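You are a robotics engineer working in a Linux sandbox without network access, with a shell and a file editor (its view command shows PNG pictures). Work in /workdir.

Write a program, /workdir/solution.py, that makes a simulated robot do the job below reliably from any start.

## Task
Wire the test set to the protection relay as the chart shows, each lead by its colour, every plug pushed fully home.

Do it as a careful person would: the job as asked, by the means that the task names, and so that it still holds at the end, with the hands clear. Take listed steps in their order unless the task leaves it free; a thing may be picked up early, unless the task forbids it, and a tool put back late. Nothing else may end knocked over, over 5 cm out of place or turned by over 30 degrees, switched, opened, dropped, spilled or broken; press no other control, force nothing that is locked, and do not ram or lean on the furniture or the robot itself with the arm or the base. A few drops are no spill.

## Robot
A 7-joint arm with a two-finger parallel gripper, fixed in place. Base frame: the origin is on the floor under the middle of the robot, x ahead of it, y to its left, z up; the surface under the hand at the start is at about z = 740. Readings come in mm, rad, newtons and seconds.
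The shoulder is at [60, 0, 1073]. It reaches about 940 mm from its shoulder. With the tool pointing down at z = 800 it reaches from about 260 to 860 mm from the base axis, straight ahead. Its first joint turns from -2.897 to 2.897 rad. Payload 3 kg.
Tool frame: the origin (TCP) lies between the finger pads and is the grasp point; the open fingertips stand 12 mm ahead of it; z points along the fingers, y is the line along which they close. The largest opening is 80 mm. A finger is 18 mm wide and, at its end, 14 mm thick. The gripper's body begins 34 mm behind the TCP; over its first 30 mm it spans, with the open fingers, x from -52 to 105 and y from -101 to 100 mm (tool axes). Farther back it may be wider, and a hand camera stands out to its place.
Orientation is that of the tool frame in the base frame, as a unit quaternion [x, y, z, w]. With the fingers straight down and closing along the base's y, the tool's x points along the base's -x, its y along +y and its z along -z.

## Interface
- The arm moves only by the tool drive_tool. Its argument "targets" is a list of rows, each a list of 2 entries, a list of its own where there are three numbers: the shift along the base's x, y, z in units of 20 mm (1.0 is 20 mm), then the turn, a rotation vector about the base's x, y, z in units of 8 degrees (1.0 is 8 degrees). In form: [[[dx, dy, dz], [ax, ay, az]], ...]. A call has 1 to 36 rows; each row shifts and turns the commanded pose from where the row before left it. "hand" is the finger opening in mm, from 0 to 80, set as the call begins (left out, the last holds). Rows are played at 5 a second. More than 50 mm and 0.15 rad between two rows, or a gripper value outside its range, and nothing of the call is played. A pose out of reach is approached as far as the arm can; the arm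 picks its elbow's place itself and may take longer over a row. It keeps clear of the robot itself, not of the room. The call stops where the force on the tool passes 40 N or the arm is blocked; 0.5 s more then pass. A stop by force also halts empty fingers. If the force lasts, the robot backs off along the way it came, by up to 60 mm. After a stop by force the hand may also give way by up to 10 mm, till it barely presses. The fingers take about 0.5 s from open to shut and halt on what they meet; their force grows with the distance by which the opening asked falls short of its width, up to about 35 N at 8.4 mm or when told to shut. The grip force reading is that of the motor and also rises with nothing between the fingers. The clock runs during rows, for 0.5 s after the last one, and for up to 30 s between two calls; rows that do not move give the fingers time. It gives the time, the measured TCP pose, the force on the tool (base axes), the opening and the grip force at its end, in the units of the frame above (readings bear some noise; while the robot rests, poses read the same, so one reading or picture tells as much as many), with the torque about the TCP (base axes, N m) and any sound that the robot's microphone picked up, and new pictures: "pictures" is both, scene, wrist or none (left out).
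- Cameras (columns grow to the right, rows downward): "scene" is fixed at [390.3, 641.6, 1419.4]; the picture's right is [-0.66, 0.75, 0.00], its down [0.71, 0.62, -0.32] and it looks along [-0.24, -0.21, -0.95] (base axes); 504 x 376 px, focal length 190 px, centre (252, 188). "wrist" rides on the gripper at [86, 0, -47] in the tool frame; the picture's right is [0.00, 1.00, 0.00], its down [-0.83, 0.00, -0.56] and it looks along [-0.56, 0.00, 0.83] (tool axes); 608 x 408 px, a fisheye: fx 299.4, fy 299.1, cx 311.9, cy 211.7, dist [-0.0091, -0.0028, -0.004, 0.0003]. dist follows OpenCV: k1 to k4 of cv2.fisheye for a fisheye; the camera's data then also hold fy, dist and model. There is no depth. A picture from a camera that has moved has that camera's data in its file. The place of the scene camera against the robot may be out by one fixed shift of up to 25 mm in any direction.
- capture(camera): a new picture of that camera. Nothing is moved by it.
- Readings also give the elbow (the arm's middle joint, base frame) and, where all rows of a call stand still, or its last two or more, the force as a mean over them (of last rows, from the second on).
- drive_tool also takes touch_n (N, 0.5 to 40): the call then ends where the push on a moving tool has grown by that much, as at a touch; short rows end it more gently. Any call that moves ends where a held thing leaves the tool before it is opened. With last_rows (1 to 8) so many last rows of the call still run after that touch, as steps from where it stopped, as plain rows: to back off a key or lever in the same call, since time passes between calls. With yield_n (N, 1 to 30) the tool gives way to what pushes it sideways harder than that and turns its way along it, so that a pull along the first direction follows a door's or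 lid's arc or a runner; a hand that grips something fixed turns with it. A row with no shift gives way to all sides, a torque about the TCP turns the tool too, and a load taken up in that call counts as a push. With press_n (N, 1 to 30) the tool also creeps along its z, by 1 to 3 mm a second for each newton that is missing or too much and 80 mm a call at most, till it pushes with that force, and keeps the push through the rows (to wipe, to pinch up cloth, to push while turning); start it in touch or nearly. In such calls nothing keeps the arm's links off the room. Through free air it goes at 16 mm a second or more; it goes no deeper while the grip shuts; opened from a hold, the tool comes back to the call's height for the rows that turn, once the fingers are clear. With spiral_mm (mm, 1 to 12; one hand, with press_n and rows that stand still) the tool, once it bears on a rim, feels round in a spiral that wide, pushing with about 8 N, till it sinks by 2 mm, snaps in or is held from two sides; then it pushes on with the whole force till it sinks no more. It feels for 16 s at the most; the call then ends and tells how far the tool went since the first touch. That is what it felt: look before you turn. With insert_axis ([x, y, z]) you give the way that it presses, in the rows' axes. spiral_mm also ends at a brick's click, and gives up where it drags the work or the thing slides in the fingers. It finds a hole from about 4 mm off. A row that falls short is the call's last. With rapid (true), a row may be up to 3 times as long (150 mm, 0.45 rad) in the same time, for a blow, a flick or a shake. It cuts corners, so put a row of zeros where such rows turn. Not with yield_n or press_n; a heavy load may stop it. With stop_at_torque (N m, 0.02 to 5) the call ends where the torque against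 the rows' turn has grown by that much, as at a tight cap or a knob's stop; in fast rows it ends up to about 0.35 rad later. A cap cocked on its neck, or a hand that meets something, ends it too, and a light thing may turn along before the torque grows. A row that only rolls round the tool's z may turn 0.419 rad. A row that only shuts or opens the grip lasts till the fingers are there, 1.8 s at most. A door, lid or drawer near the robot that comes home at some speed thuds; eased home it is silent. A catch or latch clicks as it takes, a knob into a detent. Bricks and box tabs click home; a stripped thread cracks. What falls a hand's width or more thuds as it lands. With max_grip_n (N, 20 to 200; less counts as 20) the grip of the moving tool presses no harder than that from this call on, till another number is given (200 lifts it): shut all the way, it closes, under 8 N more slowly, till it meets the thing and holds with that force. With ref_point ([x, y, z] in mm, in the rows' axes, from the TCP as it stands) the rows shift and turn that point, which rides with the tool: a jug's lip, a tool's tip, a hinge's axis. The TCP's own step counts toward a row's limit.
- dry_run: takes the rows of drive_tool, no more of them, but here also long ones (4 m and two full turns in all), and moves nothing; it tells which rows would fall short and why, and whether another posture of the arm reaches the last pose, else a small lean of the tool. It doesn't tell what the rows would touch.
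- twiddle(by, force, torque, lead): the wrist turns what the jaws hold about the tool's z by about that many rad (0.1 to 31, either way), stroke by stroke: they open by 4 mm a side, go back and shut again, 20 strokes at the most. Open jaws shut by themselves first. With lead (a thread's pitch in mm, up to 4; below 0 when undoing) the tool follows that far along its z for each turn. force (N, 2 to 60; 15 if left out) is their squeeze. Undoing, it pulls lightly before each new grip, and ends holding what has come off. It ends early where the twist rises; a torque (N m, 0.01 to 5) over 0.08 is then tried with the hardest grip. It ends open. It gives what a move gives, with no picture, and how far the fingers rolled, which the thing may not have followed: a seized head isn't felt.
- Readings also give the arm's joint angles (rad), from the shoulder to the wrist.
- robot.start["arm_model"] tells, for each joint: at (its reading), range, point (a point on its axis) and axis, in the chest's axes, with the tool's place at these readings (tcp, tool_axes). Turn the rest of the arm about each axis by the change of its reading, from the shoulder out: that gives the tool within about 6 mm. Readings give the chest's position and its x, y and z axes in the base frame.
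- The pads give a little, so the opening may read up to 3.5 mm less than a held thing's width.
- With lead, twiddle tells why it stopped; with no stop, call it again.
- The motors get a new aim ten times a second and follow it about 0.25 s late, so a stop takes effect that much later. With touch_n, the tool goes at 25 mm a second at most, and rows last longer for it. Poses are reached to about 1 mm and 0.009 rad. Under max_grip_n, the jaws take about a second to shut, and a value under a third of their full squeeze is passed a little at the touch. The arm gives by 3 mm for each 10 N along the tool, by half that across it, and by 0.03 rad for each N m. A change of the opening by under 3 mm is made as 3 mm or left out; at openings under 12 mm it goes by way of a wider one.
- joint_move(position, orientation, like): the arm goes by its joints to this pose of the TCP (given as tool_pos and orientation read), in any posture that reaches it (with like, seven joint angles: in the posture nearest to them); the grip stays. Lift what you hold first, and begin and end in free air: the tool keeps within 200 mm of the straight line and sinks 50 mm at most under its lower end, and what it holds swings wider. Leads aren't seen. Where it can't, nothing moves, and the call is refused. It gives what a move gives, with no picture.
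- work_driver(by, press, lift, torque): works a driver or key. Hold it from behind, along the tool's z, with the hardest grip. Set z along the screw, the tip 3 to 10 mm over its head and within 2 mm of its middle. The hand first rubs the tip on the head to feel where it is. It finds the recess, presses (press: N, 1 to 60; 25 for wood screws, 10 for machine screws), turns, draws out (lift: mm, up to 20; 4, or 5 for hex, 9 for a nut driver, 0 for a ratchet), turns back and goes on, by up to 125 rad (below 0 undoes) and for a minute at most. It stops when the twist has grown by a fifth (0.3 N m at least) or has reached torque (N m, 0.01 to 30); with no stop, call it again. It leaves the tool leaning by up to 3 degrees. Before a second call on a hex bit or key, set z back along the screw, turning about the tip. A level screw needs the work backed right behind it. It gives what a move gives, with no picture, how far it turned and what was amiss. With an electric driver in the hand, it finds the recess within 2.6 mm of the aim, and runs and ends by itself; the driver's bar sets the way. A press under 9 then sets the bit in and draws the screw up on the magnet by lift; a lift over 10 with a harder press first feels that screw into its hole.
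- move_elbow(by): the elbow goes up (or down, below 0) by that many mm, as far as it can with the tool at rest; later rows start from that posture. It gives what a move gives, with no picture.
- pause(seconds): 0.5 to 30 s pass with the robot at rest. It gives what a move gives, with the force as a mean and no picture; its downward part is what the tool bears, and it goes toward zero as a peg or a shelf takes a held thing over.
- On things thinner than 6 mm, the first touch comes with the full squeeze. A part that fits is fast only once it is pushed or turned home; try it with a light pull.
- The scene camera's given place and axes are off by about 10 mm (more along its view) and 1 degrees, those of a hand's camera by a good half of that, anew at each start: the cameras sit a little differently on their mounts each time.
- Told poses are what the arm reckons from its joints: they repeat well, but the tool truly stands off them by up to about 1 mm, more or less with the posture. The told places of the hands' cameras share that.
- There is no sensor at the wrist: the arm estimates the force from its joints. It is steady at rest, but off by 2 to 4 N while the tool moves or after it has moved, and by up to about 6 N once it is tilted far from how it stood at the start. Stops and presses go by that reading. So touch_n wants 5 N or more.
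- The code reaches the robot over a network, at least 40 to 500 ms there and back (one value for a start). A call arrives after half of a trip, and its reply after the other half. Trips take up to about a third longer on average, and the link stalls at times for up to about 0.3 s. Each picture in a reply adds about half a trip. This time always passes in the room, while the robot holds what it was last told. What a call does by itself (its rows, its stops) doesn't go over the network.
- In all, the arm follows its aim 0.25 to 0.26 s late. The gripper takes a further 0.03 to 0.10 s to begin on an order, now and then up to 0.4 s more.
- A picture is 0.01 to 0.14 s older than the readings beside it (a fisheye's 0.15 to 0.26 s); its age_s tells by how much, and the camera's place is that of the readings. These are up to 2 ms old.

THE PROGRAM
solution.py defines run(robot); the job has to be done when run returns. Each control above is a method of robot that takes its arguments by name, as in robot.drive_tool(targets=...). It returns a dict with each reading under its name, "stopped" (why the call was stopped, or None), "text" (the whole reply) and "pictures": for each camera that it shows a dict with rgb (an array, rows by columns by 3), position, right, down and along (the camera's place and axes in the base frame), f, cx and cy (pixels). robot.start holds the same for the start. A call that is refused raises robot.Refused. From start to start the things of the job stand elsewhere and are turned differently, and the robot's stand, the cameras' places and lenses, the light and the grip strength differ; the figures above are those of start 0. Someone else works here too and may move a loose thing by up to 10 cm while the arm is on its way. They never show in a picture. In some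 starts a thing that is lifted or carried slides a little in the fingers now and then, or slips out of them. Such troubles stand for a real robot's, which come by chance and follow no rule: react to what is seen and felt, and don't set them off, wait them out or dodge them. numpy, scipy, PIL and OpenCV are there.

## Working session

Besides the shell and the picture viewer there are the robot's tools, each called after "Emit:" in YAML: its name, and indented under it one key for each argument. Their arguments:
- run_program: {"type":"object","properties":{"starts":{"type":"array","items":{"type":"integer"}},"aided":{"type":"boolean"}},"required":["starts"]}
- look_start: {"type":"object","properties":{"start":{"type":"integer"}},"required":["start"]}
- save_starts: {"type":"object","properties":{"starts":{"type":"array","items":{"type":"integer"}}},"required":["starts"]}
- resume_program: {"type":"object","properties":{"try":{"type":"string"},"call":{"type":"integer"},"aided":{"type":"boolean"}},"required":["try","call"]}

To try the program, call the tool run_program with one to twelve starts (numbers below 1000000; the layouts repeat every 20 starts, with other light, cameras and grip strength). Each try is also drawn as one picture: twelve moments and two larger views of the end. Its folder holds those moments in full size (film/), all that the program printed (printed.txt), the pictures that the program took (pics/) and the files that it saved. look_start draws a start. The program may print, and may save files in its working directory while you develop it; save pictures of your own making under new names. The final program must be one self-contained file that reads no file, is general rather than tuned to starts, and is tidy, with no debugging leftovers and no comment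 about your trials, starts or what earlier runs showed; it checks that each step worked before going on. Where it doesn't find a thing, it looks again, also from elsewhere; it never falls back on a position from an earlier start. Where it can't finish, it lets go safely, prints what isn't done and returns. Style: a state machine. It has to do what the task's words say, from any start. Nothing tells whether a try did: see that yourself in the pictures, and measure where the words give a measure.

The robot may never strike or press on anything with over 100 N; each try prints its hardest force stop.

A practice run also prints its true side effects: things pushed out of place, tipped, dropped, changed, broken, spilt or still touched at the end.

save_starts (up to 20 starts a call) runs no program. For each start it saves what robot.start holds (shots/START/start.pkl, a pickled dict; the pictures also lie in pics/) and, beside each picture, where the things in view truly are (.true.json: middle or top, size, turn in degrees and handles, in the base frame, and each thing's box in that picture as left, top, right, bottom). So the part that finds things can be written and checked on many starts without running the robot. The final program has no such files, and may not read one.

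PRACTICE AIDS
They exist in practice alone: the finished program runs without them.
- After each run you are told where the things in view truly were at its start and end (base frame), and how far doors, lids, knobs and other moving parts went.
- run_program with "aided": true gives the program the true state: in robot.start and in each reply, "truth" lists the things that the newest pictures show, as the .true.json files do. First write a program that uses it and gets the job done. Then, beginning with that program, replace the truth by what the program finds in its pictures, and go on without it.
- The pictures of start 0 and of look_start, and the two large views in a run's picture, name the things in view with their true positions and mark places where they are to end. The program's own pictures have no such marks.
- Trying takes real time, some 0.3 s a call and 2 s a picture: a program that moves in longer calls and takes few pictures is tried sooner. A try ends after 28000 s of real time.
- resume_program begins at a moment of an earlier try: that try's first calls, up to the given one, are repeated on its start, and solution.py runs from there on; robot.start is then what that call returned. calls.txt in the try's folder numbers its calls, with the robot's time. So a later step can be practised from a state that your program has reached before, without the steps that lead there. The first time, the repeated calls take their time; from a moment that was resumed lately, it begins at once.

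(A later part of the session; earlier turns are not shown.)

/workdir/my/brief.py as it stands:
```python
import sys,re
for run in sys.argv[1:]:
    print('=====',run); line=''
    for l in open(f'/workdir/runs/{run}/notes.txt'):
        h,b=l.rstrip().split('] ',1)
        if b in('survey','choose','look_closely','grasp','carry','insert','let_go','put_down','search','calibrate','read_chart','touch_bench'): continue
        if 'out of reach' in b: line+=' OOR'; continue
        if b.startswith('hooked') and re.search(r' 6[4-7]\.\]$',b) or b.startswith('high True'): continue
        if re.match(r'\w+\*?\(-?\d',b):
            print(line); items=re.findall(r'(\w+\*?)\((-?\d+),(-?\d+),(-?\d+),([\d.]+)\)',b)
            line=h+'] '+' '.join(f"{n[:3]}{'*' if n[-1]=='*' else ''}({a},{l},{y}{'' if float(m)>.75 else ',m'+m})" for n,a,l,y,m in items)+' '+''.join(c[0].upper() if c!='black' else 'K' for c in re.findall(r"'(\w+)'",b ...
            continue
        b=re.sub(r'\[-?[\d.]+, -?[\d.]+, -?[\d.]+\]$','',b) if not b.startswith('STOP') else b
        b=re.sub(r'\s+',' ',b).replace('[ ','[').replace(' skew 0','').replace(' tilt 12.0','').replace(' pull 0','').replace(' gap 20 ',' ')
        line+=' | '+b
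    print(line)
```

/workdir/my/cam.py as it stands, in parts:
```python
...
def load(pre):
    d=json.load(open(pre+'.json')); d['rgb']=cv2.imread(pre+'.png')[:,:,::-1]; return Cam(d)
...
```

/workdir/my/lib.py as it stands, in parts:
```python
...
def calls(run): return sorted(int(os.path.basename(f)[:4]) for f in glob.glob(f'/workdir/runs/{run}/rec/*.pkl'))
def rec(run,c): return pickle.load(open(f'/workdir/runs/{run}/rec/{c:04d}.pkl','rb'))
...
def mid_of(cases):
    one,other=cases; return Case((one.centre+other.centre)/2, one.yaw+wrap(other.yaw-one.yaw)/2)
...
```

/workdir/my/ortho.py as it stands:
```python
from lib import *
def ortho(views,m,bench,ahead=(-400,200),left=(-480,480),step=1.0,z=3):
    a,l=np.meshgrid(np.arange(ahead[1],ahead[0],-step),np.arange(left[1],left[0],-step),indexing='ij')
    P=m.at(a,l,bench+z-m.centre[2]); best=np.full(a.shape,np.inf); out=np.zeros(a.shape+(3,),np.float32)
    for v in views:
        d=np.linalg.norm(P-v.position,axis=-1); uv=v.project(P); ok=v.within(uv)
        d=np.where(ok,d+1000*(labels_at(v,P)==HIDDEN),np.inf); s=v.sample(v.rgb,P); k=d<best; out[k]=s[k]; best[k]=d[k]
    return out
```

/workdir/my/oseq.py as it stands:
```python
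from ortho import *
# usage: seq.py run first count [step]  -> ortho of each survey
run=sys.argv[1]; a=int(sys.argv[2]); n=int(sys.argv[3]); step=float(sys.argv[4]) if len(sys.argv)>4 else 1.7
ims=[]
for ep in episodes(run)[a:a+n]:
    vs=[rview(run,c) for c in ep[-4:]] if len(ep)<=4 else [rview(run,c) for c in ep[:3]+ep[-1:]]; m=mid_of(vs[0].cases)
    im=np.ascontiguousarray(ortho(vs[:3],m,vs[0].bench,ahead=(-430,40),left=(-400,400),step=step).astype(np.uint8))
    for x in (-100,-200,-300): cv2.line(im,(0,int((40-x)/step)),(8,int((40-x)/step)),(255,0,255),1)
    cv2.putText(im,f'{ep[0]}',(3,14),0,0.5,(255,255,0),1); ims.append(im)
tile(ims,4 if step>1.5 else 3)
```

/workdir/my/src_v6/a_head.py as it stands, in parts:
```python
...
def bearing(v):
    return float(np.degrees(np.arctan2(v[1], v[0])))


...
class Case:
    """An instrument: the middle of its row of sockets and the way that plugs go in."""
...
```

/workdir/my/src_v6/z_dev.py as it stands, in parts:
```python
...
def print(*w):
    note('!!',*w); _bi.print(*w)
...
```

```bash
cd /workdir/my && cat > t30.py <<'E'
from lib import *
run=sys.argv[1]; a,b=int(sys.argv[2]),int(sys.argv[3])
for c in calls(run):
    if a<=c<=b:
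        d=rec(run,c); r=d['r']; m=mid_of([Case(*x) for x in d['cases']]); R=Rotation.from_quat(r['orientation']).as_matrix()
        print(c,d['state'],np.round(r['joint angles'],2),'tcp',np.round(r['tool_pos']),'rad',round(np.hypot(*r['tool_pos'][:2])),'brg',round(bearing(r['tool_pos'])),'yaw',round(bearing(R[:,1])-90),'elbow',np.round(r['elbow']),(r['stopped'] or '')[:50])
E
python3 t30.py 017_start42 150 250; python3 t30.py 017_start55 140 215;  python3 t30.py 017_start47 455 500; sed -n '/^\[180 /,/^\[200 /p' ../runs/017_start42/notes.txt | cut -c1-200;  sed -n '/^\[15[5-9] /,/^\[170 /p' ../runs/017_start55/notes.txt | cut -c1-200; python3 -c "
import pickle;d=pickle.load(open('/workdir/shots/0/start.pkl','rb'));print(d['arm_model'])"
```

```text
156 survey [-1.64  0.35  0.08  1.91 -0.24  1.08 -0.65] tcp [  35. -583.  942.] rad 584 brg -87 yaw -44 elbow [  54. -187. 1341.] 
157 survey [-1.38  0.09  0.22  2.27 -0.14  1.02 -0.31] tcp [ 235. -442.  943.] rad 501 brg -62 yaw -44 elbow [  99. -105. 1380.] 
158 survey [-1.18  0.11  0.55  2.28 -0.02  1.03  0.15] tcp [ 440. -278.  941.] rad 521 brg -32 yaw -44 elbow [ 139.  -80. 1380.] 
159 look_closely [-1.48  0.55  0.19  1.83 -0.27  1.02 -0.36] tcp [ 197. -583.  863.] rad 616 brg -71 yaw -44 elbow [  98. -232. 1300.] 
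173 survey [-0.68  0.09  0.04  2.27  0.03  1.04  0.11] tcp [ 440. -279.  942.] rad 521 brg -32 yaw -44 elbow [ 149.  -68. 1380.] 
174 survey [-0.93  0.1  -0.24  2.27 -0.09  1.02 -0.35] tcp [ 234. -442.  942.] rad 500 brg -62 yaw -44 elbow [ 110. -100. 1380.] 
175 survey [-1.18  0.38 -0.41  1.92 -0.05  1.05 -0.78] tcp [  36. -583.  942.] rad 585 brg -86 yaw -44 elbow [ 100. -185. 1339.] 
176 look_closely [-0.6   0.46 -0.02  1.96  0.05  0.98  0.11] tcp [ 521. -324.  863.] rad 613 brg -32 yaw -44 elbow [ 236. -123. 1319.] 
188 survey [-0.78  0.09  0.14  2.28  0.03  1.03  0.1 ] tcp [ 440. -279.  942.] rad 521 brg -32 yaw -44 elbow [ 146.  -70. 1380.] 
189 survey [-1.02  0.09 -0.14  2.27 -0.11  1.02 -0.32] tcp [ 234. -442.  942.] rad 500 brg -62 yaw -44 elbow [ 108. -100. 1380.] 
190 survey [-1.33  0.36 -0.25  1.91 -0.12  1.07 -0.74] tcp [  36. -584.  942.] rad 585 brg -87 yaw -44 elbow [  85. -187. 1340.] 
191 look_closely [-0.89  0.26  0.07  2.28 -0.04  0.86 -0.02] tcp [ 386. -349.  862.] rad 520 brg -42 yaw -44 elbow [ 167. -122. 1356.] 
201 survey [-0.54  0.32  0.    2.02  2.87 -0.57 -2.36] tcp [ 445. -285.  923.] rad 529 brg -33 yaw -63 elbow [ 213.  -90. 1347.] 
202 survey [-0.6   0.31  0.04  2.04  2.88 -0.56 -2.41] tcp [ 436. -290.  922.] rad 524 brg -34 yaw -62 elbow [ 206.  -96. 1349.] 
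203 survey [-0.75  0.3   0.14  2.06  2.88 -0.56 -2.49] tcp [ 413. -306.  921.] rad 514 brg -37 yaw -61 elbow [ 192. -109. 1351.] 
204 relocate [-0.76  0.3   0.14  2.06  2.88 -0.56 -2.5 ] tcp [ 412. -308.  920.] rad 514 brg -37 yaw -61 elbow [ 191. -109. 1351.] 
205 relocate [-0.83  0.3   0.19  2.05  2.87 -0.57 -2.53] tcp [ 407. -315.  920.] rad 515 brg -38 yaw -60 elbow [ 188. -117. 1350.] 
206 relocate [-0.89  0.31  0.22  2.05  2.87 -0.57 -2.56] tcp [ 401. -323.  918.] rad 515 brg -39 yaw -60 elbow [ 184. -123. 1349.] 
207 survey [-0.89  0.31  0.22  2.05  2.87 -0.57 -2.56] tcp [ 401. -322.  919.] rad 514 brg -39 yaw -60 elbow [ 184. -122. 1349.] 
208 survey [-0.9   0.31  0.23  2.06  2.88 -0.56 -2.58] tcp [ 398. -324.  918.] rad 513 brg -39 yaw -59 elbow [ 181. -124. 1350.] 
209 survey [-0.99  0.3   0.28  2.06  2.88 -0.56 -2.63] tcp [ 386. -331.  917.] rad 509 brg -41 yaw -59 elbow [ 173. -130. 1350.] 
210 survey [-1.02  0.31  0.3   2.06  2.88 -0.56 -2.66] tcp [ 381. -338.  916.] rad 509 brg -42 yaw -58 elbow [ 170. -134. 1350.] 
211 survey [-1.04  0.31  0.31  2.07  2.88 -0.57 -2.67] tcp [ 377. -336.  916.] rad 505 brg -42 yaw -58 elbow [ 169. -135. 1350.] 
212 survey [-1.03  0.31  0.31  2.06  2.87 -0.57 -2.66] tcp [ 379. -334.  915.] rad 506 brg -41 yaw -58 elbow [ 170. -135. 1349.] 
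213 survey [-1.03  0.31  0.31  2.06  2.87 -0.57 -2.66] tcp [ 379. -335.  915.] rad 506 brg -41 yaw -58 elbow [ 170. -135. 1349.] 
214 survey [-1.11  0.31  0.36  2.08  2.88 -0.57 -2.71] tcp [ 368. -339.  914.] rad 500 brg -43 yaw -57 elbow [ 162. -139. 1350.] 
215 survey [-1.15  0.32  0.38  2.07  2.88 -0.57 -2.75] tcp [ 361. -348.  912.] rad 501 brg -44 yaw -57 elbow [ 158. -145. 1349.] 
216 look_closely [-1.15  0.32  0.38  2.07  2.87 -0.57 -2.74] tcp [ 361. -349.  911.] rad 502 brg -44 yaw -57 elbow [ 158. -146. 1348.] 
222 survey [-0.92  0.39  0.24  2.    2.85 -0.57 -2.61] tcp [ 403. -332.  896.] rad 522 brg -39 yaw -57 elbow [ 194. -142. 1335.] 
223 survey [-0.94  0.39  0.26  2.    2.86 -0.58 -2.64] tcp [ 399. -334.  896.] rad 520 brg -40 yaw -57 elbow [ 191. -144. 1335.] 
224 survey [-0.98  0.38  0.27  2.02  2.86 -0.57 -2.68] tcp [ 388. -340.  896.] rad 516 brg -41 yaw -56 elbow [ 184. -147. 1337.] 
225 survey [-1.01  0.38  0.28  2.02  2.87 -0.57 -2.71] tcp [ 380. -346.  896.] rad 515 brg -42 yaw -56 elbow [ 180. -150. 1337.] 
226 survey [-1.04  0.37  0.3   2.04  2.88 -0.56 -2.73] tcp [ 376. -344.  895.] rad 509 brg -42 yaw -56 elbow [ 177. -151. 1338.] 
227 survey [-1.03  0.38  0.3   2.03  2.87 -0.57 -2.72] tcp [ 379. -342.  896.] rad 510 brg -42 yaw -56 elbow [ 178. -150. 1338.] 
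228 survey [-1.04  0.37  0.3   2.04  2.88 -0.56 -2.73] tcp [ 378. -342.  895.] rad 509 brg -42 yaw -55 elbow [ 177. -150. 1338.] 
229 survey [-1.08  0.37  0.32  2.05  2.88 -0.57 -2.77] tcp [ 366. -345.  896.] rad 503 brg -43 yaw -55 elbow [ 171. -153. 1339.] 
230 survey [-1.11  0.37  0.33  2.04  2.88 -0.57 -2.79] tcp [ 360. -351.  895.] rad 503 brg -44 yaw -55 elbow [ 167. -156. 1339.] 
231 look_closely [-1.11  0.37  0.33  2.05  2.87 -0.57 -2.79] tcp [ 360. -351.  894.] rad 503 brg -44 yaw -55 elbow [ 168. -156. 1339.] 
242 survey [-0.74  0.1   0.1   2.26  0.02  1.04  0.1 ] tcp [ 440. -283.  942.] rad 523 brg -33 yaw -44 elbow [ 148.  -71. 1379.] 
243 survey [-0.99  0.1  -0.18  2.26 -0.1   1.03 -0.34] tcp [ 235. -446.  942.] rad 504 brg -62 yaw -44 elbow [ 111. -103. 1379.] 
244 survey [-1.18  0.39 -0.42  1.9  -0.04  1.07 -0.79] tcp [  36. -587.  942.] rad 588 brg -86 yaw -44 elbow [ 102. -189. 1336.] 
245 relocate [-0.7   0.29 -0.17  1.94  0.03  1.18 -0.1 ] tcp [ 420. -424.  962.] rad 597 brg -45 yaw -45 elbow [ 180. -120. 1352.] 
246 relocate [-1.07  0.61 -0.27  1.46  0.02  1.31 -0.56] tcp [ 229. -641.  962.] rad 681 brg -70 yaw -43 elbow [ 159. -227. 1286.] 
247 survey [-1.19  0.37 -0.4   1.92 -0.05  1.05 -0.79] tcp [  36. -583.  942.] rad 584 brg -86 yaw -44 elbow [  99. -185. 1340.] 
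248 survey [-0.89  0.1  -0.27  2.26 -0.09  1.03 -0.34] tcp [ 235. -443.  943.] rad 501 brg -62 yaw -44 elbow [ 113. -100. 1379.] 
249 survey [-0.61  0.09 -0.04  2.27  0.04  1.03  0.1 ] tcp [ 441. -279.  941.] rad 522 brg -32 yaw -44 elbow [ 150.  -66. 1380.] 
250 look_closely [-0.76  0.31 -0.05  2.21  0.01  0.88 -0.05] tcp [ 400. -363.  862.] rad 540 brg -42 yaw -44 elbow [ 183. -124. 1349.] 
140 survey [0.02 0.15 0.3  2.2  0.05 1.05 0.3 ] tcp [522. 170. 942.] rad 549 brg 18 yaw 0 elbow [ 184.   28. 1374.] 
141 look_closely [-0.36  0.25 -0.06  2.31 -0.12  0.83 -0.32] tcp [ 488. -204.  862.] rad 529 brg -23 yaw 0 elbow [ 207.  -60. 1359.] 
157 survey [0.13 0.14 0.19 2.21 0.07 1.04 0.3 ] tcp [522. 170. 942.] rad 548 brg 18 yaw 0 elbow [ 181.   32. 1375.] 
158 survey [-0.13 -0.   -0.06  2.4  -0.05  1.01 -0.16] tcp [486. -92. 942.] rad 494 brg -11 yaw 0 elbow [ 139.  -16. 1389.] 
159 survey [-0.38  0.16 -0.29  2.2  -0.14  1.   -0.58] tcp [ 441. -330.  942.] rad 551 brg -37 yaw 0 elbow [ 170.  -69. 1373.] 
160 look_closely [0.06 0.26 0.08 2.29 0.02 0.86 0.12] tcp [530.  69. 864.] rad 535 brg 7 yaw 0 elbow [ 219.   16. 1358.] 
170 survey [-0.37  0.48  0.16  1.99 -2.86 -0.57  1.84] tcp [527. -43. 864.] rad 529 brg -5 yaw 47 elbow [ 267.  -68. 1316.] 
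171 survey [-0.35  0.47  0.14  2.   -2.87 -0.57  1.88] tcp [525. -44. 864.] rad 527 brg -5 yaw 46 elbow [ 266.  -64. 1318.] 
172 survey [-0.35  0.46  0.12  2.   -2.87 -0.58  1.88] tcp [521. -52. 866.] rad 524 brg -6 yaw 45 elbow [ 265.  -65. 1319.] 
173 survey [-0.34  0.46  0.11  2.   -2.87 -0.57  1.9 ] tcp [521. -54. 866.] rad 524 brg -6 yaw 44 elbow [ 264.  -64. 1320.] 
174 survey [-0.27  0.43  0.05  2.04 -2.88 -0.57  1.99] tcp [512. -47. 870.] rad 514 brg -5 yaw 41 elbow [ 259.  -51. 1327.] 
175 survey [-0.19  0.43  0.01  2.03 -2.88 -0.57  2.05] tcp [515. -36. 871.] rad 517 brg -4 yaw 39 elbow [ 262.  -39. 1327.] 
176 survey [-0.18  0.42  0.    2.03 -2.88 -0.57  2.07] tcp [516. -35. 871.] rad 517 brg -4 yaw 39 elbow [ 262.  -37. 1327.] 
177 survey [-0.17  0.41 -0.04  2.05 -2.88 -0.57  2.09] tcp [508. -42. 873.] rad 510 brg -5 yaw 37 elbow [ 257.  -36. 1331.] 
178 survey [-0.16  0.41 -0.06  2.05 -2.88 -0.57  2.09] tcp [509. -51. 873.] rad 512 brg -6 yaw 36 elbow [ 258.  -37. 1330.] 
179 look_closely [-0.16  0.41 -0.06  2.05 -2.88 -0.57  2.09] tcp [509. -51. 873.] rad 512 brg -6 yaw 36 elbow [ 258.  -37. 1330.] 
186 survey [ 0.89  0.68 -0.96  2.22 -1.89 -0.57  2.07] tcp [521.  81. 818.] rad 528 brg 9 yaw 5 elbow [ 261.  142. 1288.] 
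188 survey [ 0.9   0.66 -0.98  2.24 -1.9  -0.57  2.06] tcp [519.  77. 826.] rad 525 brg 8 yaw 5 elbow [ 256.  138. 1295.] 
190 survey [ 0.83  0.59 -0.97  2.26 -2.01 -0.57  2.06] tcp [511.  47. 842.] rad 514 brg 5 yaw 5 elbow [ 255.  112. 1310.] 
192 survey [ 0.85  0.57 -0.99  2.26 -2.02 -0.57  2.07] tcp [510.  47. 849.] rad 512 brg 5 yaw 5 elbow [ 250.  111. 1315.] 
193 survey [ 0.86  0.56 -1.    2.28 -2.02 -0.56  2.07] tcp [507.  46. 850.] rad 509 brg 5 yaw 5 elbow [ 247.  110. 1317.] 
194 survey [ 0.86  0.56 -1.    2.27 -2.02 -0.56  2.07] tcp [508.  48. 850.] rad 510 brg 5 yaw 5 elbow [ 247.  111. 1316.] 
195 survey [ 0.86  0.56 -1.    2.27 -2.02 -0.56  2.07] tcp [508.  48. 850.] rad 510 brg 5 yaw 5 elbow [ 247.  111. 1316.] 
196 survey [ 0.83  0.53 -1.01  2.3  -2.06 -0.57  2.06] tcp [496.  32. 854.] rad 497 brg 4 yaw 5 elbow [ 245.   99. 1323.] 
197 survey [ 0.74  0.52 -0.96  2.28 -2.12 -0.57  2.06] tcp [497.  12. 856.] rad 497 brg 1 yaw 5 elbow [ 251.   83. 1325.] 
198 look_closely [ 0.74  0.51 -0.96  2.28 -2.12 -0.57  2.06] tcp [497.  12. 856.] rad 497 brg 1 yaw 5 elbow [ 250.   83. 1325.] 
214 survey [0.12 0.14 0.21 2.21 0.07 1.04 0.29] tcp [521. 169. 942.] rad 548 brg 18 yaw 0 elbow [ 182.   32. 1374.] 
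215 survey [-0.15 -0.01 -0.04  2.4  -0.06  1.01 -0.15] tcp [485. -90. 942.] rad 494 brg -11 yaw 0 elbow [ 139.  -15. 1390.] 
456 relocate [ 0.18  0.3  -0.02  1.92  0.05  1.18  0.14] tcp [610. 101. 963.] rad 619 brg 9 yaw 0 elbow [ 229.   30. 1351.] 
457 relocate [-0.11  0.36 -0.2   1.85 -0.01  1.19 -0.3 ] tcp [ 612. -179.  961.] rad 637 brg -16 yaw 0 elbow [ 243.  -37. 1341.] 
458 inspect [0.23 0.52 0.02 1.84 0.06 1.04 0.21] tcp [630. 156. 872.] rad 649 brg 14 yaw 0 elbow [ 281.   54. 1307.] 
459 inspect [ 0.11  0.47 -0.04  1.91  0.04  1.02  0.04] tcp [631.  45. 872.] rad 633 brg 4 yaw 0 elbow [ 276.   20. 1317.] 
460 inspect [-0.08  0.5  -0.13  1.87  0.01  1.03 -0.22] tcp [ 630. -124.  872.] rad 642 brg -11 yaw 0 elbow [ 282.  -29. 1311.] 
461 inspect [-0.21  0.59 -0.18  1.73  0.    1.08 -0.37] tcp [ 631. -234.  873.] rad 673 brg -20 yaw 0 elbow [ 295.  -65. 1291.] 
462 survey [-0.29  0.08 -0.3   2.3  -0.15  0.98 -0.5 ] tcp [ 442. -280.  942.] rad 523 brg -32 yaw 0 elbow [ 152.  -53. 1382.] 
463 survey [-0.04 -0.02 -0.05  2.42 -0.03  1.01 -0.07] tcp [486. -39. 942.] rad 488 brg -5 yaw 0 elbow [ 135.   -7. 1391.] 
464 survey [0.23 0.19 0.19 2.15 0.08 1.05 0.37] tcp [520. 220. 942.] rad 565 brg 23 yaw 0 elbow [ 191.   47. 1368.] 
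465 survey [-0.17  0.27 -0.12  2.02 -0.04  1.1  -0.27] tcp [ 576. -163.  942.] rad 598 brg -16 yaw 0 elbow [ 220.  -37. 1355.] 
466 survey [ 0.12 -0.23  0.13  2.65  0.12  0.98  0.17] tcp [404.  97. 943.] rad 416 brg 14 yaw 0 elbow [  67.   12. 1399.] 
467 survey [ 0.33  0.66  0.23  1.43 -0.    1.3   0.53] tcp [634. 347. 942.] rad 723 brg 29 yaw 0 elbow [ 296.  102. 1274.] 
468 survey [0.05 0.28 0.12 2.   0.   1.12 0.17] tcp [595.  98. 943.] rad 603 brg 9 yaw 0 elbow [ 226.   19. 1354.] 
469 survey [-0.26 -0.22 -0.17  2.64 -0.17  0.97 -0.3 ] tcp [ 385. -163.  942.] rad 418 brg -23 yaw 0 elbow [  67.  -16. 1399.] 
470 survey [-0.41  0.65 -0.22  1.44 -0.01  1.28 -0.61] tcp [ 606. -392.  942.] rad 722 brg -33 yaw 0 elbow [ 286. -120. 1276.] 
471 look_closely [-0.08  0.12 -0.08  2.5  -0.05  0.78 -0.12] tcp [470. -72. 862.] rad 475 brg -9 yaw 0 elbow [ 179.  -16. 1377.] 
482 survey [-1.91  1.73  1.24  2.93 -2.16  1.8   2.07] tcp [370.  -3. 792.] rad 370 brg 0 yaw -62 elbow [  31. -317.  998.] 
484 survey [-1.91  1.73  1.24  2.93 -2.16  1.8   2.07] tcp [370.  -3. 792.] rad 370 brg 0 yaw -62 elbow [  31. -317.  998.] 
486 survey [-1.91  1.73  1.24  2.93 -2.16  1.8   2.07] tcp [370.  -3. 792.] rad 370 brg 0 yaw -62 elbow [  31. -317.  998.] 
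488 survey [-1.91  1.73  1.24  2.93 -2.16  1.8   2.07] tcp [370.  -3. 792.] rad 370 brg 0 yaw -62 elbow [  31. -317.  998.] 
490 survey [-1.91  1.73  1.24  2.93 -2.16  1.8   2.07] tcp [370.  -3. 792.] rad 370 brg 0 yaw -62 elbow [  31. -317.  998.] 
492 survey [-1.91  1.73  1.24  2.93 -2.16  1.8   2.07] tcp [370.  -3. 792.] rad 370 brg 0 yaw -62 elbow [  31. -317.  998.] 
494 survey [-1.91  1.73  1.24  2.93 -2.16  1.8   2.07] tcp [370.  -3. 792.] rad 370 brg 0 yaw -62 elbow [  31. -317.  998.] 
496 survey [-1.91  1.73  1.24  2.93 -2.16  1.8   2.07] tcp [370.  -3. 792.] rad 370 brg 0 yaw -62 elbow [  31. -317.  998.] 
498 survey [-1.91  1.73  1.24  2.93 -2.16  1.8   2.07] tcp [370.  -3. 792.] rad 370 brg 0 yaw -62 elbow [  31. -317.  998.] 
500 survey [-1.91  1.73  1.24  2.93 -2.16  1.8   2.07] tcp [370.  -3. 792.] rad 370 brg 0 yaw -62 elbow [  31. -317.  998.] 
[155 598s] survey
[159 607s] choose
[159 607s] yellow(-57,221,4,0.87) yellow(-65,265,8,0.87) black(-81,182,180,0.88) black(-85,164,4,0.86) green(-74,-313,10,0.90) green(-65,-264,-11,0.89)
[159 607s] ['black', 'yellow', 'green'] [3.7 3.9 0.2] [[1, 3], [3, 0]]
[159 607s] look_closely
[160 616s] black (3, 0) [-84.5 163.9 -39.2] yaw 4 pitch 1 match 0.89 along -66.5 skew 0 tilt 16.0 gap 13 cost 9.6 pull 0
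[160 616s] grasp
[162 624s] short 0.9 gap 12.9 [-0.2, -0.1, 0.7]
[163 626s] shut 2.7
[163 626s] put_down
[163 626s] to [-190.   30.  -43.] 52
[164 634s] left [-1.  1. 15.] 2.7 [-0.9, 0.7, 0.7]
[165 635s] let_go
[169 647s] TXT out of reach, approached as far as the arm can: row 1 (row 1: joint 5, 6 at its end (1 is at the shoulder); short by 15.0 mm and 0.017 rad)
[169 648s] survey
[170 648s] TXT out of reach, approached as far as the arm can: row 1 (row 1: joint 5, 6 at its end (1 is at the shoulder); short by 9.0 mm and 0.035 rad)
{'at': [1.20498, -0.39933, 0.31643, 2.51135, 0.14277, 1.017, 1.42244], 'range': [[-2.86234, 2.86234], [-1.72788, 1.72788], [-2.86234, 2.86234], [0.10472, 3.03687], [-2.86234, 2.86234], [-0.57596, 3.12414], [-3.64774, 2.07694]], 'point': [[60.0, 0.0, 0.0], [60.0, 0.0, 0.0], [16.0, -114.7, 291.1], [17.9, -38.1, 321.6], [60.9, 329.0, 188.8], [60.9, 329.0, 188.8], [73.9, 416.0, 81.8]], 'axis': [[0.0, 0.0, 1.0], [-0.9338, 0.3578, 0.0], [-0.1391, -0.3631, 0.9213], [-0.99, 0.0722, -0.121], [0.1257, 0.8408, -0.5266], [-0.989, 0.1478, -0.0001], [-0.0001, -0.0008, -1.0]], 'slides': [False, False, False, False, False, False, False], 'tcp': [73.9, 415.9, -18.2], 'tool_axes': [[-1.0, -0.0001, 0.0001], [-0.0001, 1.0, -0.0008], [-0.0001, -0.0008, -1.0]]}
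```

```bash
cd /workdir && python3 my/brief.py 017_start52 017_start59 | sed -E 's/ \| short [0-9.]+ gap [0-9.]+ +\| shut 1[12]\.[0-9] \| gap 1[12]\.[0-9] +(\| force [0-9.]+ )?\| touch [^|]*snap True gap [0-9.]+/ OK/; s/( OOR)+/ OOR/g' | cut -c1-330
```

```text
===== 017_start52
 | [3.48 0.2 16.1 -0.59 0.04 -0.3 ] 0.20593782044053807 | !! chart: red to 1, yellow to 3, blue to 5, black to 2, green to 6, white to 4 | bench seen 741.5 felt 740.6 
[20 50s] red(-114,-81,1) red(-120,-39,1) yel(-108,248,33) yel(-136,283,33) blu(-95,-142,14) blu(-84,-186,14) bla(-102,145,-10) bla(-91,189,-13) gre(-95,-270,31) gre(-72,-308,31) whi(-67,6,7) whi(-69,50,14) 
     | ['white', 'red', 'black', 'yellow', 'blue', 'green'] [2. 0. 1. 3.2 0. 0. ] [[0, 5], [3, 1]] | white (5, 0) [-69.3 49.8 -37.9] yaw 13 pitch 0 match 0.87 along -10.0 cost 0.3 OK 
[35 96s] red(-113,-80,1) red(-117,-35,-14) yel(-107,248,33) yel(-136,283,33) blu(-95,-142,14) blu(-84,-186,14) bla(-101,145,-10) bla(-91,189,-13) gre(-95,-270,31) gre(-71,-309,31) whi(-59,7,17) 
     | white (5, 1) [-59.2 6.3 -38.3] yaw 17 pitch 1 match 0.86 along -10.0 cost 1.1 OK 
[54 171s] red(-66,-108,4) red(-84,-119,-15) yel(-108,247,33) yel(-136,283,33) blu(-84,-186,14) blu(-96,-142,14) bla(-102,145,-10) bla(-91,188,-13) gre(-95,-269,31) gre(-72,-308,31) 
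     | ['black', 'red', 'yellow', 'blue', 'green'] [3.3 0. 1. 0. 0. ] [[0, 5], [3, 1]] | black (3, 0) [-101.4 145. -38.7] yaw -10 pitch 0 match 0.86 along -10.0 cost 0.2 OK 
[72 226s] red(-66,-107,4) red(-90,-117,165) yel(-106,251,36) yel(-136,281,41) blu(-84,-185,14) blu(-95,-141,15) bla(-81,191,-20) gre(-93,-270,31) gre(-68,-311,31) 
     | black (3, 1) [-80.3 190.7 -37.1] yaw -20 pitch -1 match 0.84 along -10.0 cost 0.3 OK 
[90 303s] red(-76,-122,-12) red(-65,-107,4) yel(-115,256,28) yel(-135,281,41) blu(-83,-186,14) blu(-95,-142,14) gre(-94,-270,31) gre(-70,-309,31) 
     | ['red', 'yellow', 'blue', 'green'] [3.3 0. 1. 0. ] [[0, 5]] | red (0, 1) [-65. -108.1 -38.8] yaw 3 pitch 1 match 0.87 along -76.5 skew -27 tilt 16.0 gap 13 cost 12.4 | short 1.8 gap 12.8  | shut 3.5 | to [-200. -40. -43.] -47 | left [-4. -78. 25.] 3.5  | !! red lead: its cord could not be drawn away
[103 346s] red(-68,-111,-1) red(-81,-125,-18) yel(-115,256,28) yel(-135,281,41) blu(-84,-186,14) blu(-94,-144,11) gre(-94,-270,31) gre(-71,-309,31) 
     | ['red', 'yellow', 'blue', 'green'] [3.2 0. 1. 0. ] [[0, 5]] | red (0, 1) [-80.7 -125.8 -38.5] yaw -17 pitch -0 match 0.86 along -126.5 skew -21 tilt 16.0 gap 18 cost 15.5 | short 1.0 gap 17.9  | shut 3.5 | to [-290. -120. -43.] -18 | left [82. -38. 30.] 3.5  | !! red lead: its cord could not be drawn away
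[116 394s] red(-68,-114,-2) red(-82,-126,-12) yel(-115,256,28) yel(-135,281,41) blu(-93,-144,10) blu(-84,-186,14) gre(-95,-270,31) gre(-71,-309,31) 
     | ['red', 'yellow', 'blue', 'green'] [3.2 0. 1. 0. ] [[0, 5]] | red (0, 1) [-67.6 -113.7 -39.1] yaw -2 pitch 1 match 0.91 along -116.5 skew -23 tilt 16.0 gap 18 cost 18.2 | short 0.8 gap 17.9  | shut 3.5 | to [-230. -10. -43.] -46 | left [-17. -83. 27.] 3.5  | !! red lead: its cord could not be drawn away
[130 441s] red(-69,-112,1) red(-82,-126,-17) yel(-115,256,28) yel(-135,281,41) blu(-85,-186,14) blu(-95,-144,10) gre(-95,-270,31) gre(-72,-309,31) 
     | ['red', 'yellow', 'blue', 'green'] [3.2 0. 1. 0. ] [[0, 5]] | red (0, 1) [-68.6 -111.7 -38.9] yaw 1 pitch 1 match 0.90 along -106.5 skew -30 tilt 16.0 gap 18 cost 24.5 | short 1.0 gap 18.2  | shut 3.5 | to [-220. -10. -43.] -51 | left [-17. -83. 28.] 3.5  | !! red lead: its cord could not be drawn away
[144 487s] red(-69,-111,-0) red(-92,-120,159) yel(-115,256,28) yel(-135,281,41) blu(-84,-186,14) blu(-95,-144,10) gre(-95,-269,31) gre(-72,-309,31) 
     | ['red', 'yellow', 'blue', 'green'] [3.1 0. 1. 0. ] [[0, 5]] | red (0, 1) [-68.9 -110.9 -38.8] yaw -0 pitch 0 match 0.91 along -236.5 skew -41 tilt 6.0 gap 18 cost 22.7 | short 0.8 gap 17.9  | shut 2.9 | to [-260. 170. -43.] -67 | left [-1. -0. 15.] 2.9 
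[158 544s] red(-196,-68,-72) red(-214,-58,-73) yel(-114,257,30) yel(-135,281,41) blu(-95,-144,11) blu(-84,-186,14) gre(-95,-269,31) gre(-72,-308,31) 
     | ['red', 'yellow', 'blue', 'green'] [4. 0. 1. 0.] [[0, 5], [1, 0]] | red (0, 1) [-214. -57.9 -38.1] yaw -73 pitch -1 match 0.93 along -10.0 skew 25 gap 37 cost 13.6 | short 2.4 gap 36.5  | shut 20.2 | !! red lead: the fingers shut to 20 mm, not on the lead alone
[169 589s] red(-216,-64,-70) red(-191,-70,-62) yel(-114,257,30) yel(-135,281,41) blu(-95,-144,11) blu(-84,-186,14) gre(-95,-270,31) gre(-71,-308,31) 
     | ['red', 'yellow', 'blue', 'green'] [4. 0. 1. 0.] [[0, 5], [1, 0]] | red (0, 1) [-216.2 -64.1 -38.4] yaw -70 pitch -1 match 0.93 along -86.5 skew -9 tilt 16.0 gap 18 cost 21.9 | short 1.4 gap 18.2  | shut 2.9 | to [-260. 150. -43.] -80 | left [-0. -0. 14.] 2.9 
[183 644s] red(-190,-68,-69) red(-289,27,-103) yel(-110,260,33) yel(-134,282,39) blu(-84,-186,14) blu(-95,-144,11) gre(-95,-270,31) gre(-72,-308,31) 
     | ['red', 'yellow', 'blue', 'green'] [1.9 0. 1. 0. ] [[0, 5]] | red (0, 1) [-189.9 -68.8 -35.5] yaw -69 pitch -6 match 0.89 along -7.0 skew 16 gap 32 cost 2.4 OK 
[198 697s] red(-355,-27,-126) yel(-110,260,33) yel(-134,282,39) blu(-95,-144,11) blu(-84,-186,14) gre(-95,-270,31) gre(-72,-309,32) 
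     | red (0, 0) [-354.7 -27.1 -39. ] yaw -126 pitch 0 match 0.92 along -166.5 skew 150 tilt 6.0 gap 13 cost 11.8 | HARD stops so far: 1, the hardest at 40 N grasp {'touch_n': 8} stopped in row 20: the force on the tool passed its limit at 40 N (the readings are from after the stop); the commanded pose is now the measured one  
[211 739s] red(-267,70,-139) yel(-110,260,33) yel(-134,281,39) blu(-95,-144,11) blu(-84,-186,14) gre(-96,-269,31) gre(-73,-308,31) 
     | red (0, 0) [-267.1 69.7 -38.8] yaw -139 pitch 0 match 0.92 along -5.0 skew 45 gap 45 cost 8.4 OK 
[229 804s] yel(-110,260,33) yel(-134,282,39) blu(-95,-144,11) blu(-85,-186,14) gre(-96,-269,31) gre(-73,-308,31) 
     | ['yellow', 'blue', 'green'] [0. 1. 0.] [] | yellow (1, 0) [-109.6 260.1 -39.9] yaw 33 pitch -2 match 0.87 along -7.0 gap 18 cost 2.3 OK 
[244 854s] yel(-124,295,35) blu(-95,-144,11) blu(-84,-186,14) gre(-95,-269,30) gre(-72,-308,31) 
     | yellow (1, 1) [-124.3 294.9 -38.8] yaw 35 pitch -1 match 0.87 along -10.0 cost 0.5 | short 1.3 gap 19.8  | shut 11.5 | gap 11.5  | touch [-18.5 0. -0.2] end [-12.5 -1.1 -3.2] snap False gap 11.5  | !! yellow lead: the plug did not go home | to [-130. 290. -39.] 0 | left [-1. 1. 24.] 11.5 
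[270 974s] yel(-109,305,48) blu(-84,-186,14) blu(-95,-144,11) gre(-95,-269,31) gre(-72,-308,31) 
     | yellow (1, 1) [-108.6 304.4 -37.4] yaw 48 pitch -5 match 0.88 along -10.0 skew -8 gap 23 cost 0.9 OK 
[287 1051s] blu(-95,-144,11) blu(-84,-186,14) gre(-95,-270,31) gre(-71,-309,31) 
     | ['blue', 'green'] [1. 0.] [] | blue (2, 1) [-83.9 -186.2 -39.7] yaw 14 pitch -0 match 0.92 along -10.0 cost 0.3 OK 
[303 1098s] blu(-81,-132,12) gre(-95,-269,31) gre(-72,-309,31) 
     | blue (2, 0) [-80.3 -132.2 -39. ] yaw 12 pitch 0 match 0.89 along -66.5 skew 7 tilt 16.0 gap 13 cost 9.7 | short 1.1 gap 12.8  | shut 3.2 | to [-200. -190. -43.] 32 | left [-0. -1. 14.] 3.2 
[316 1140s] blu(-130,-126,32) gre(-95,-269,31) gre(-72,-308,31) 
     | blue (2, 0) [-129.8 -126.8 -38.9] yaw 32 pitch -0 match 0.91 along -36.5 skew -0 tilt 16.0 gap 13 cost 11.2 | short 0.9 gap 12.8  | shut 5.1 | to [-190. -170. -43.] 36 | left [-1. -0. 15.] 5.1 
[329 1181s] blu(-158,-129,47) gre(-95,-270,31) gre(-72,-309,31) 
     | blue (2, 0) [-158.4 -129.4 -39.1] yaw 47 pitch 0 match 0.93 along -10.0 cost 1.4 pull 26 | short 0.8 gap 20.2  | shut 11.8 | gap 11.5  | touch [-18.3 -0.6 -0.3] end [-2.1 -0.9 -1.2] snap False gap 11.5  | !! blue lead: the plug did not go home | to [-160. -150. -39.] 0 | left [1. -0. 25.] 11.5 
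[355 1291s] blu(-142,-153,-18) gre(-95,-270,31) gre(-72,-309,31) 
     | blue (2, 0) [-141.6 -153.1 -32.2] yaw -18 pitch 10 match 0.84 along -36.5 skew -7 tilt 16.0 gap 13 cost 16.0 | short 1.4 gap 12.5  | shut 4.2 | to [-220. -140. -43.] -17 | left [-0. -0. 15.] 4.2 
[368 1334s] blu(-203,-178,-87) gre(-95,-270,31) gre(-72,-309,31) 
     | blue (2, 0) [-202.9 -178.2 -36.6] yaw -87 pitch -8 match 0.91 along -10.0 cost 2.7 OK 
[385 1406s] gre(-93,-271,31) gre(-68,-311,31) 
     | ['green'] [0.] [] | green (4, 1) [-95.4 -269.2 -40.8] yaw 31 pitch -0 match 0.85 along -10.0 cost 1.0 OK 
[401 1451s] gre(-55,-317,-2) 
     | green (4, 0) [-55.7 -315.8 -39.3] yaw -1 pitch -0 match 0.91 along -10.0 cost 0.1 OK  | relocate | top 0.99 | 0 [0. 0.5 0. ] -0.1 | top 0.99 | 1 [0. 0. 0.] -0.1 | inspect | (0, 0) 0.6 0.9 | (1, 0) 0.4 0.88 | (2, 0) 0.2 0.86 | (3, 0) 0.1 0.84 | (4, 0) -0.4 0.87 | (5, 0) 1.1 0.88 | (0, 1) 2.0 0.91 | (1, 1) 0.1 0.86 | (2, 1)
===== 017_start59
 | [2.11 4.09 11.63 -0.68 -0.25 -0.03] 0.24936347648759097 | !! chart: red to 1, yellow to 3, blue to 5, black to 2, green to 6, white to 4 | bench seen 739.8 felt 740.3 
[20 50s] red(-114,-82,-5) red(-110,-38,-5) yel(-66,301,-15) yel(-77,257,-15) blu(-132,-130,-1) blu(-133,-174,-1) bla(-111,149,12) bla(-121,193,12) gre(-50,-173,6) gre(-54,-129,6) whi(-64,53,6) whi(-60,8,6) 
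     | ['white', 'red', 'green', 'black', 'yellow', 'blue'] [2. 0.4 3.6 2.7 3.8 0. ] [[4, 2]] | white (5, 0) [-64.5 52.8 -37.6] yaw 6 pitch 0 match 0.87 along -10.0 cost 0.2 OK 
[37 102s] red(-114,-82,-5) red(-109,-37,-5) yel(-67,301,-15) yel(-78,257,-15) blu(-132,-129,-1) blu(-132,-174,-1) bla(-112,150,12) bla(-121,194,12) gre(-53,-128,6) gre(-49,-173,5) whi(-53,5,8) 
     | white (5, 1) [-53. 5.3 -38. ] yaw 8 pitch 1 match 0.86 along -10.0 skew 8 gap 23 cost 1.5 OK 
[54 172s] red(-114,-82,-6) red(-109,-38,-5) yel(-67,301,-15) yel(-78,257,-15) blu(-133,-129,-1) blu(-133,-174,-1) bla(-111,149,12) bla(-121,193,12) gre(-54,-129,6) gre(-50,-174,6) 
     | ['red', 'green', 'black', 'yellow', 'blue'] [2. 0.3 3.6 2.7 3.8] [[0, 5], [4, 2]] | red (0, 1) [-109.1 -37.4 -39.3] yaw -5 pitch 0 match 0.91 along -10.0 cost 0.2 OK 
[70 222s] red(-86,-96,4) yel(-67,301,-15) yel(-78,257,-15) blu(-132,-129,-1) blu(-132,-174,-1) bla(-112,150,12) bla(-121,194,12) gre(-49,-173,6) gre(-53,-129,6) 
     | red (0, 0) [-86.1 -96.4 -40.1] yaw 4 pitch -0 match 0.89 along -10.0 cost 0.3 OK 
[87 297s] yel(-67,301,-15) yel(-78,257,-15) blu(-133,-129,-1) blu(-133,-174,-1) bla(-121,194,12) bla(-112,150,12) gre(-54,-129,6) gre(-50,-173,5) 
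     | ['green', 'black', 'yellow', 'blue'] [0.3 3.6 2.7 3.8] [[4, 2]] | green (4, 1) [-49.6 -173.2 -39.4] yaw 5 pitch 1 match 0.90 along -96.5 skew 33 tilt 16.0 gap 13 cost 10.9 | short 0.5 gap 13.2  | shut 3.2 | to [-220. -270. -43.] 45 | left [-0. 0. 15.] 3.2 
[100 344s] yel(-67,301,-15) yel(-78,257,-15) blu(-138,-131,-9) blu(-209,-221,-26) bla(-121,193,12) bla(-112,150,12) gre(-130,-205,-11) gre(-134,-235,7) 
     | ['black', 'yellow', 'blue', 'green'] [0.3 1. 2.7 0. ] [[4, 2]] | black (3, 0) [-120.9 193.4 -38.4] yaw 12 pitch 1 match 0.85 along -10.0 skew -8 gap 23 cost 1.1 pull 17 OK 
[116 392s] yel(-67,301,-15) yel(-78,257,-15) blu(-138,-130,-9) blu(-209,-219,-26) bla(-87,150,37) gre(-133,-234,7) gre(-129,-204,-11) 
     | black (3, 1) [-86.5 149.8 -39.9] yaw 37 pitch -0 match 0.83 along -4.0 skew -8 gap 23 cost 3.7 | short 11.6 gap 23.6  | !! black lead: the hand met something on its way down
[126 425s] yel(-67,301,-15) yel(-79,257,-15) blu(-138,-130,-9) blu(-209,-219,-26) bla(-78,147,36) gre(-134,-233,7) gre(-129,-203,-11) 
     | black (3, 1) [-77.2 147.5 -38.9] yaw 36 pitch -0 match 0.81 along -4.0 skew -25 gap 37 cost 4.8 | short 7.2 gap 36.4  | !! black lead: the hand met something on its way down
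[135 455s] yel(-66,301,-15) yel(-78,257,-15) blu(-138,-130,-9) blu(-209,-219,-26) bla(-73,149,35) gre(-129,-203,-11) gre(-134,-234,7) 
     | black (3, 1) [-72.6 149.5 -39.6] yaw 35 pitch -1 match 0.82 along -10.0 skew -25 gap 37 cost 9.4 | short 2.1 gap 36.8  | shut 11.6 | gap 11.6  | !! black lead: the plug could not be brought to its socket | to [-100. 90. -39.] 0 | left [0. 0. 25.] 11.6 
[149 516s] yel(-67,301,-15) yel(-78,257,-15) blu(-138,-130,-8) blu(-209,-219,-26) bla(-43,80,-17,m0.71) gre(-134,-234,7) gre(-129,-204,-11) 
     | black (3, 1) [-42.9 80.4 -37.8] yaw -17 pitch 0 match 0.71 along -56.5 skew -16 tilt 16.0 gap 18 cost 11.8 | short 3.8 gap 18.0  | shut 2.4 | to [-150. 90. -43.] -18 | left [-1. -1. 13.] 2.4 
[162 563s] yel(-67,301,-15) yel(-78,257,-15) blu(-138,-130,-8) blu(-209,-219,-26) bla(-28,104,6) gre(-134,-234,7) gre(-129,-203,-11) 
     | black (3, 1) [-28.3 103.6 -38.6] yaw 6 pitch 3 match 0.79 along -56.5 skew -19 tilt 16.0 gap 18 cost 13.4 | short 3.9 gap 17.6  | shut 2.4 | to [-150. 70. -43.] -1 | left [-1. 1. 14.] 2.4 
[175 606s] yel(-67,301,-15) yel(-78,257,-15) blu(-138,-130,-8) blu(-209,-219,-26) bla(-28,117,30) gre(-133,-234,7) gre(-129,-203,-11) 
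     | black (3, 1) [-27.3 117.4 -38.8] yaw 31 pitch 1 match 0.85 along -5.0 skew -35 tilt 20.0 gap 36 cost 13.7 pull 40 | short 1.1 gap 35.2  | shut 12.0 | gap 12.0  | !! black lead: the plug could not be brought to its socket | to [-90. 80. -39.] 0 | left [-1. -3. 25.] 11.6 
[191 668s] yel(-66,301,-14) yel(-78,257,-15) blu(-138,-130,-9) blu(-209,-219,-26) bla(-105,53,-39,m0.74) gre(-129,-203,-11) gre(-134,-234,7) 
     | black (3, 1) [-105. 53. -33.4] yaw -38 pitch -14 match 0.77 along -1.0 gap 18 cost 20.9 pull 20 | short 1.7 gap 17.6  | shut 11.6 | gap 12.0  | !! black lead: the plug could not be brought to its socket | to [-90. 70. -39.] 0 | left [-1. -3. 26.] 11.6 
[213 750s] yel(-67,301,-15) yel(-78,257,-15) blu(-209,-219,-26) blu(-138,-130,-9) bla(-107,52,149,m0.71) gre(-134,-234,7) gre(-129,-204,-11) 
     | black (3, 1) [-100.5 49.4 -33.1] yaw -30 pitch -16 match 0.80 along -10.0 cost 21.1 pull 49 | short 0.4 gap 20.0  | shut 11.6 | gap 12.0  | !! black lead: the plug could not be brought to its socket | to [-100. 80. -39.] 0 | left [0. -3. 26.] 11.6 
[229 810s] yel(-67,301,-15) yel(-78,257,-15) blu(-138,-130,-8) blu(-209,-219,-26) bla(-143,-52,-42) gre(-133,-234,7) gre(-129,-203,-11) 
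     | black (3, 1) [-142.8 -52. -39. ] yaw -42 pitch -0 match 0.82 along -10.0 cost 0.5 OK 
[245 859s] yel(-67,301,-15) yel(-78,257,-15) blu(-138,-130,-8) blu(-209,-219,-26) gre(-134,-233,7) gre(-129,-203,-11) 
     | ['yellow', 'blue', 'green'] [0.3 1. 0. ] [[4, 2]] | yellow (1, 0) [-77.7 257.3 -38.8] yaw -15 pitch -1 match 0.88 along -10.0 cost 0.3 OK 
[261 905s] yel(-60,304,10) blu(-138,-130,-9) blu(-209,-219,-26) gre(-129,-203,-11) gre(-134,-234,7) 
     | yellow (1, 1) [-60. 303.9 -38.8] yaw 10 pitch -0 match 0.88 along -10.0 cost 0.2 OK 
[277 980s] blu(-138,-130,-9) blu(-209,-219,-26) gre(-129,-203,-11) gre(-134,-234,7) 
     | ['blue', 'green'] [1. 0.] [[4, 2]] | blue (2, 1) [-208.9 -219.2 -35.1] yaw -26 pitch 6 match 0.93 along -10.0 tilt 20.0 gap 19 cost 1.6 pull 16 OK 
[293 1033s] blu(-105,-102,22) gre(-129,-203,-10) gre(-134,-234,7) 
     | blue (2, 0) [-104.4 -101.8 -39.3] yaw 22 pitch -0 match 0.88 along -7.0 cost 1.8 pull 28 | short 0.6 gap 20.0  | shut 11.6 | high False [-137. -115. 154.]  | gap 11.6  | force 17.0 | touch [-12.1 0.5 -0.1] end [-0.3 0.5 -0.4] snap True gap 11.6 
[310 1096s] gre(-129,-203,-11) gre(-133,-234,7) 
     | ['green'] [0.] [] | green (4, 1) [-133.6 -233.8 -40.1] yaw 7 pitch -0 match 0.92 along -13.0 cost 0.6 OK 
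[326 1142s] gre(-92,-152,26) 
     | green (4, 0) [-91.8 -151.7 -39.7] yaw 25 pitch -0 match 0.87 along -36.5 skew 16 tilt 16.0 cost 10.2 | short 2.1 gap 20.4  | shut 2.8 | to [-170. -180. -43.] 33 | left [0. 0. 15.] 2.8 
[339 1182s] gre(-146,-143,77) 
     | green (4, 0) [-146. -142.7 -39.8] yaw 77 pitch 1 match 0.91 along -10.0 skew -8 gap 23 cost 1.9 pull 25 OK  | relocate | top 0.99 | 0 [-0.5 -0. 0. ] 0.1 | top 0.99 | 1 [0. 0. 0.] 0.1 | inspect | (0, 0) -1.2 0.89 | (1, 0) -1.2 0.9 | (2, 0) 0.0 0.93 | (3, 0) -0.6 0.8 | (4, 0) -1.9 0.87 | (5, 0) -1.0 0.86 | (0, 1) -0.4 0.92 
```

```bash
cd /workdir/my && rm -f t.png && python3 oseq.py 017_start52 4 12 1.4 && cp t.png t_a.png && python3 oseq.py 017_start59 0 12 1.4 && echo ok
```

```text
ok
```

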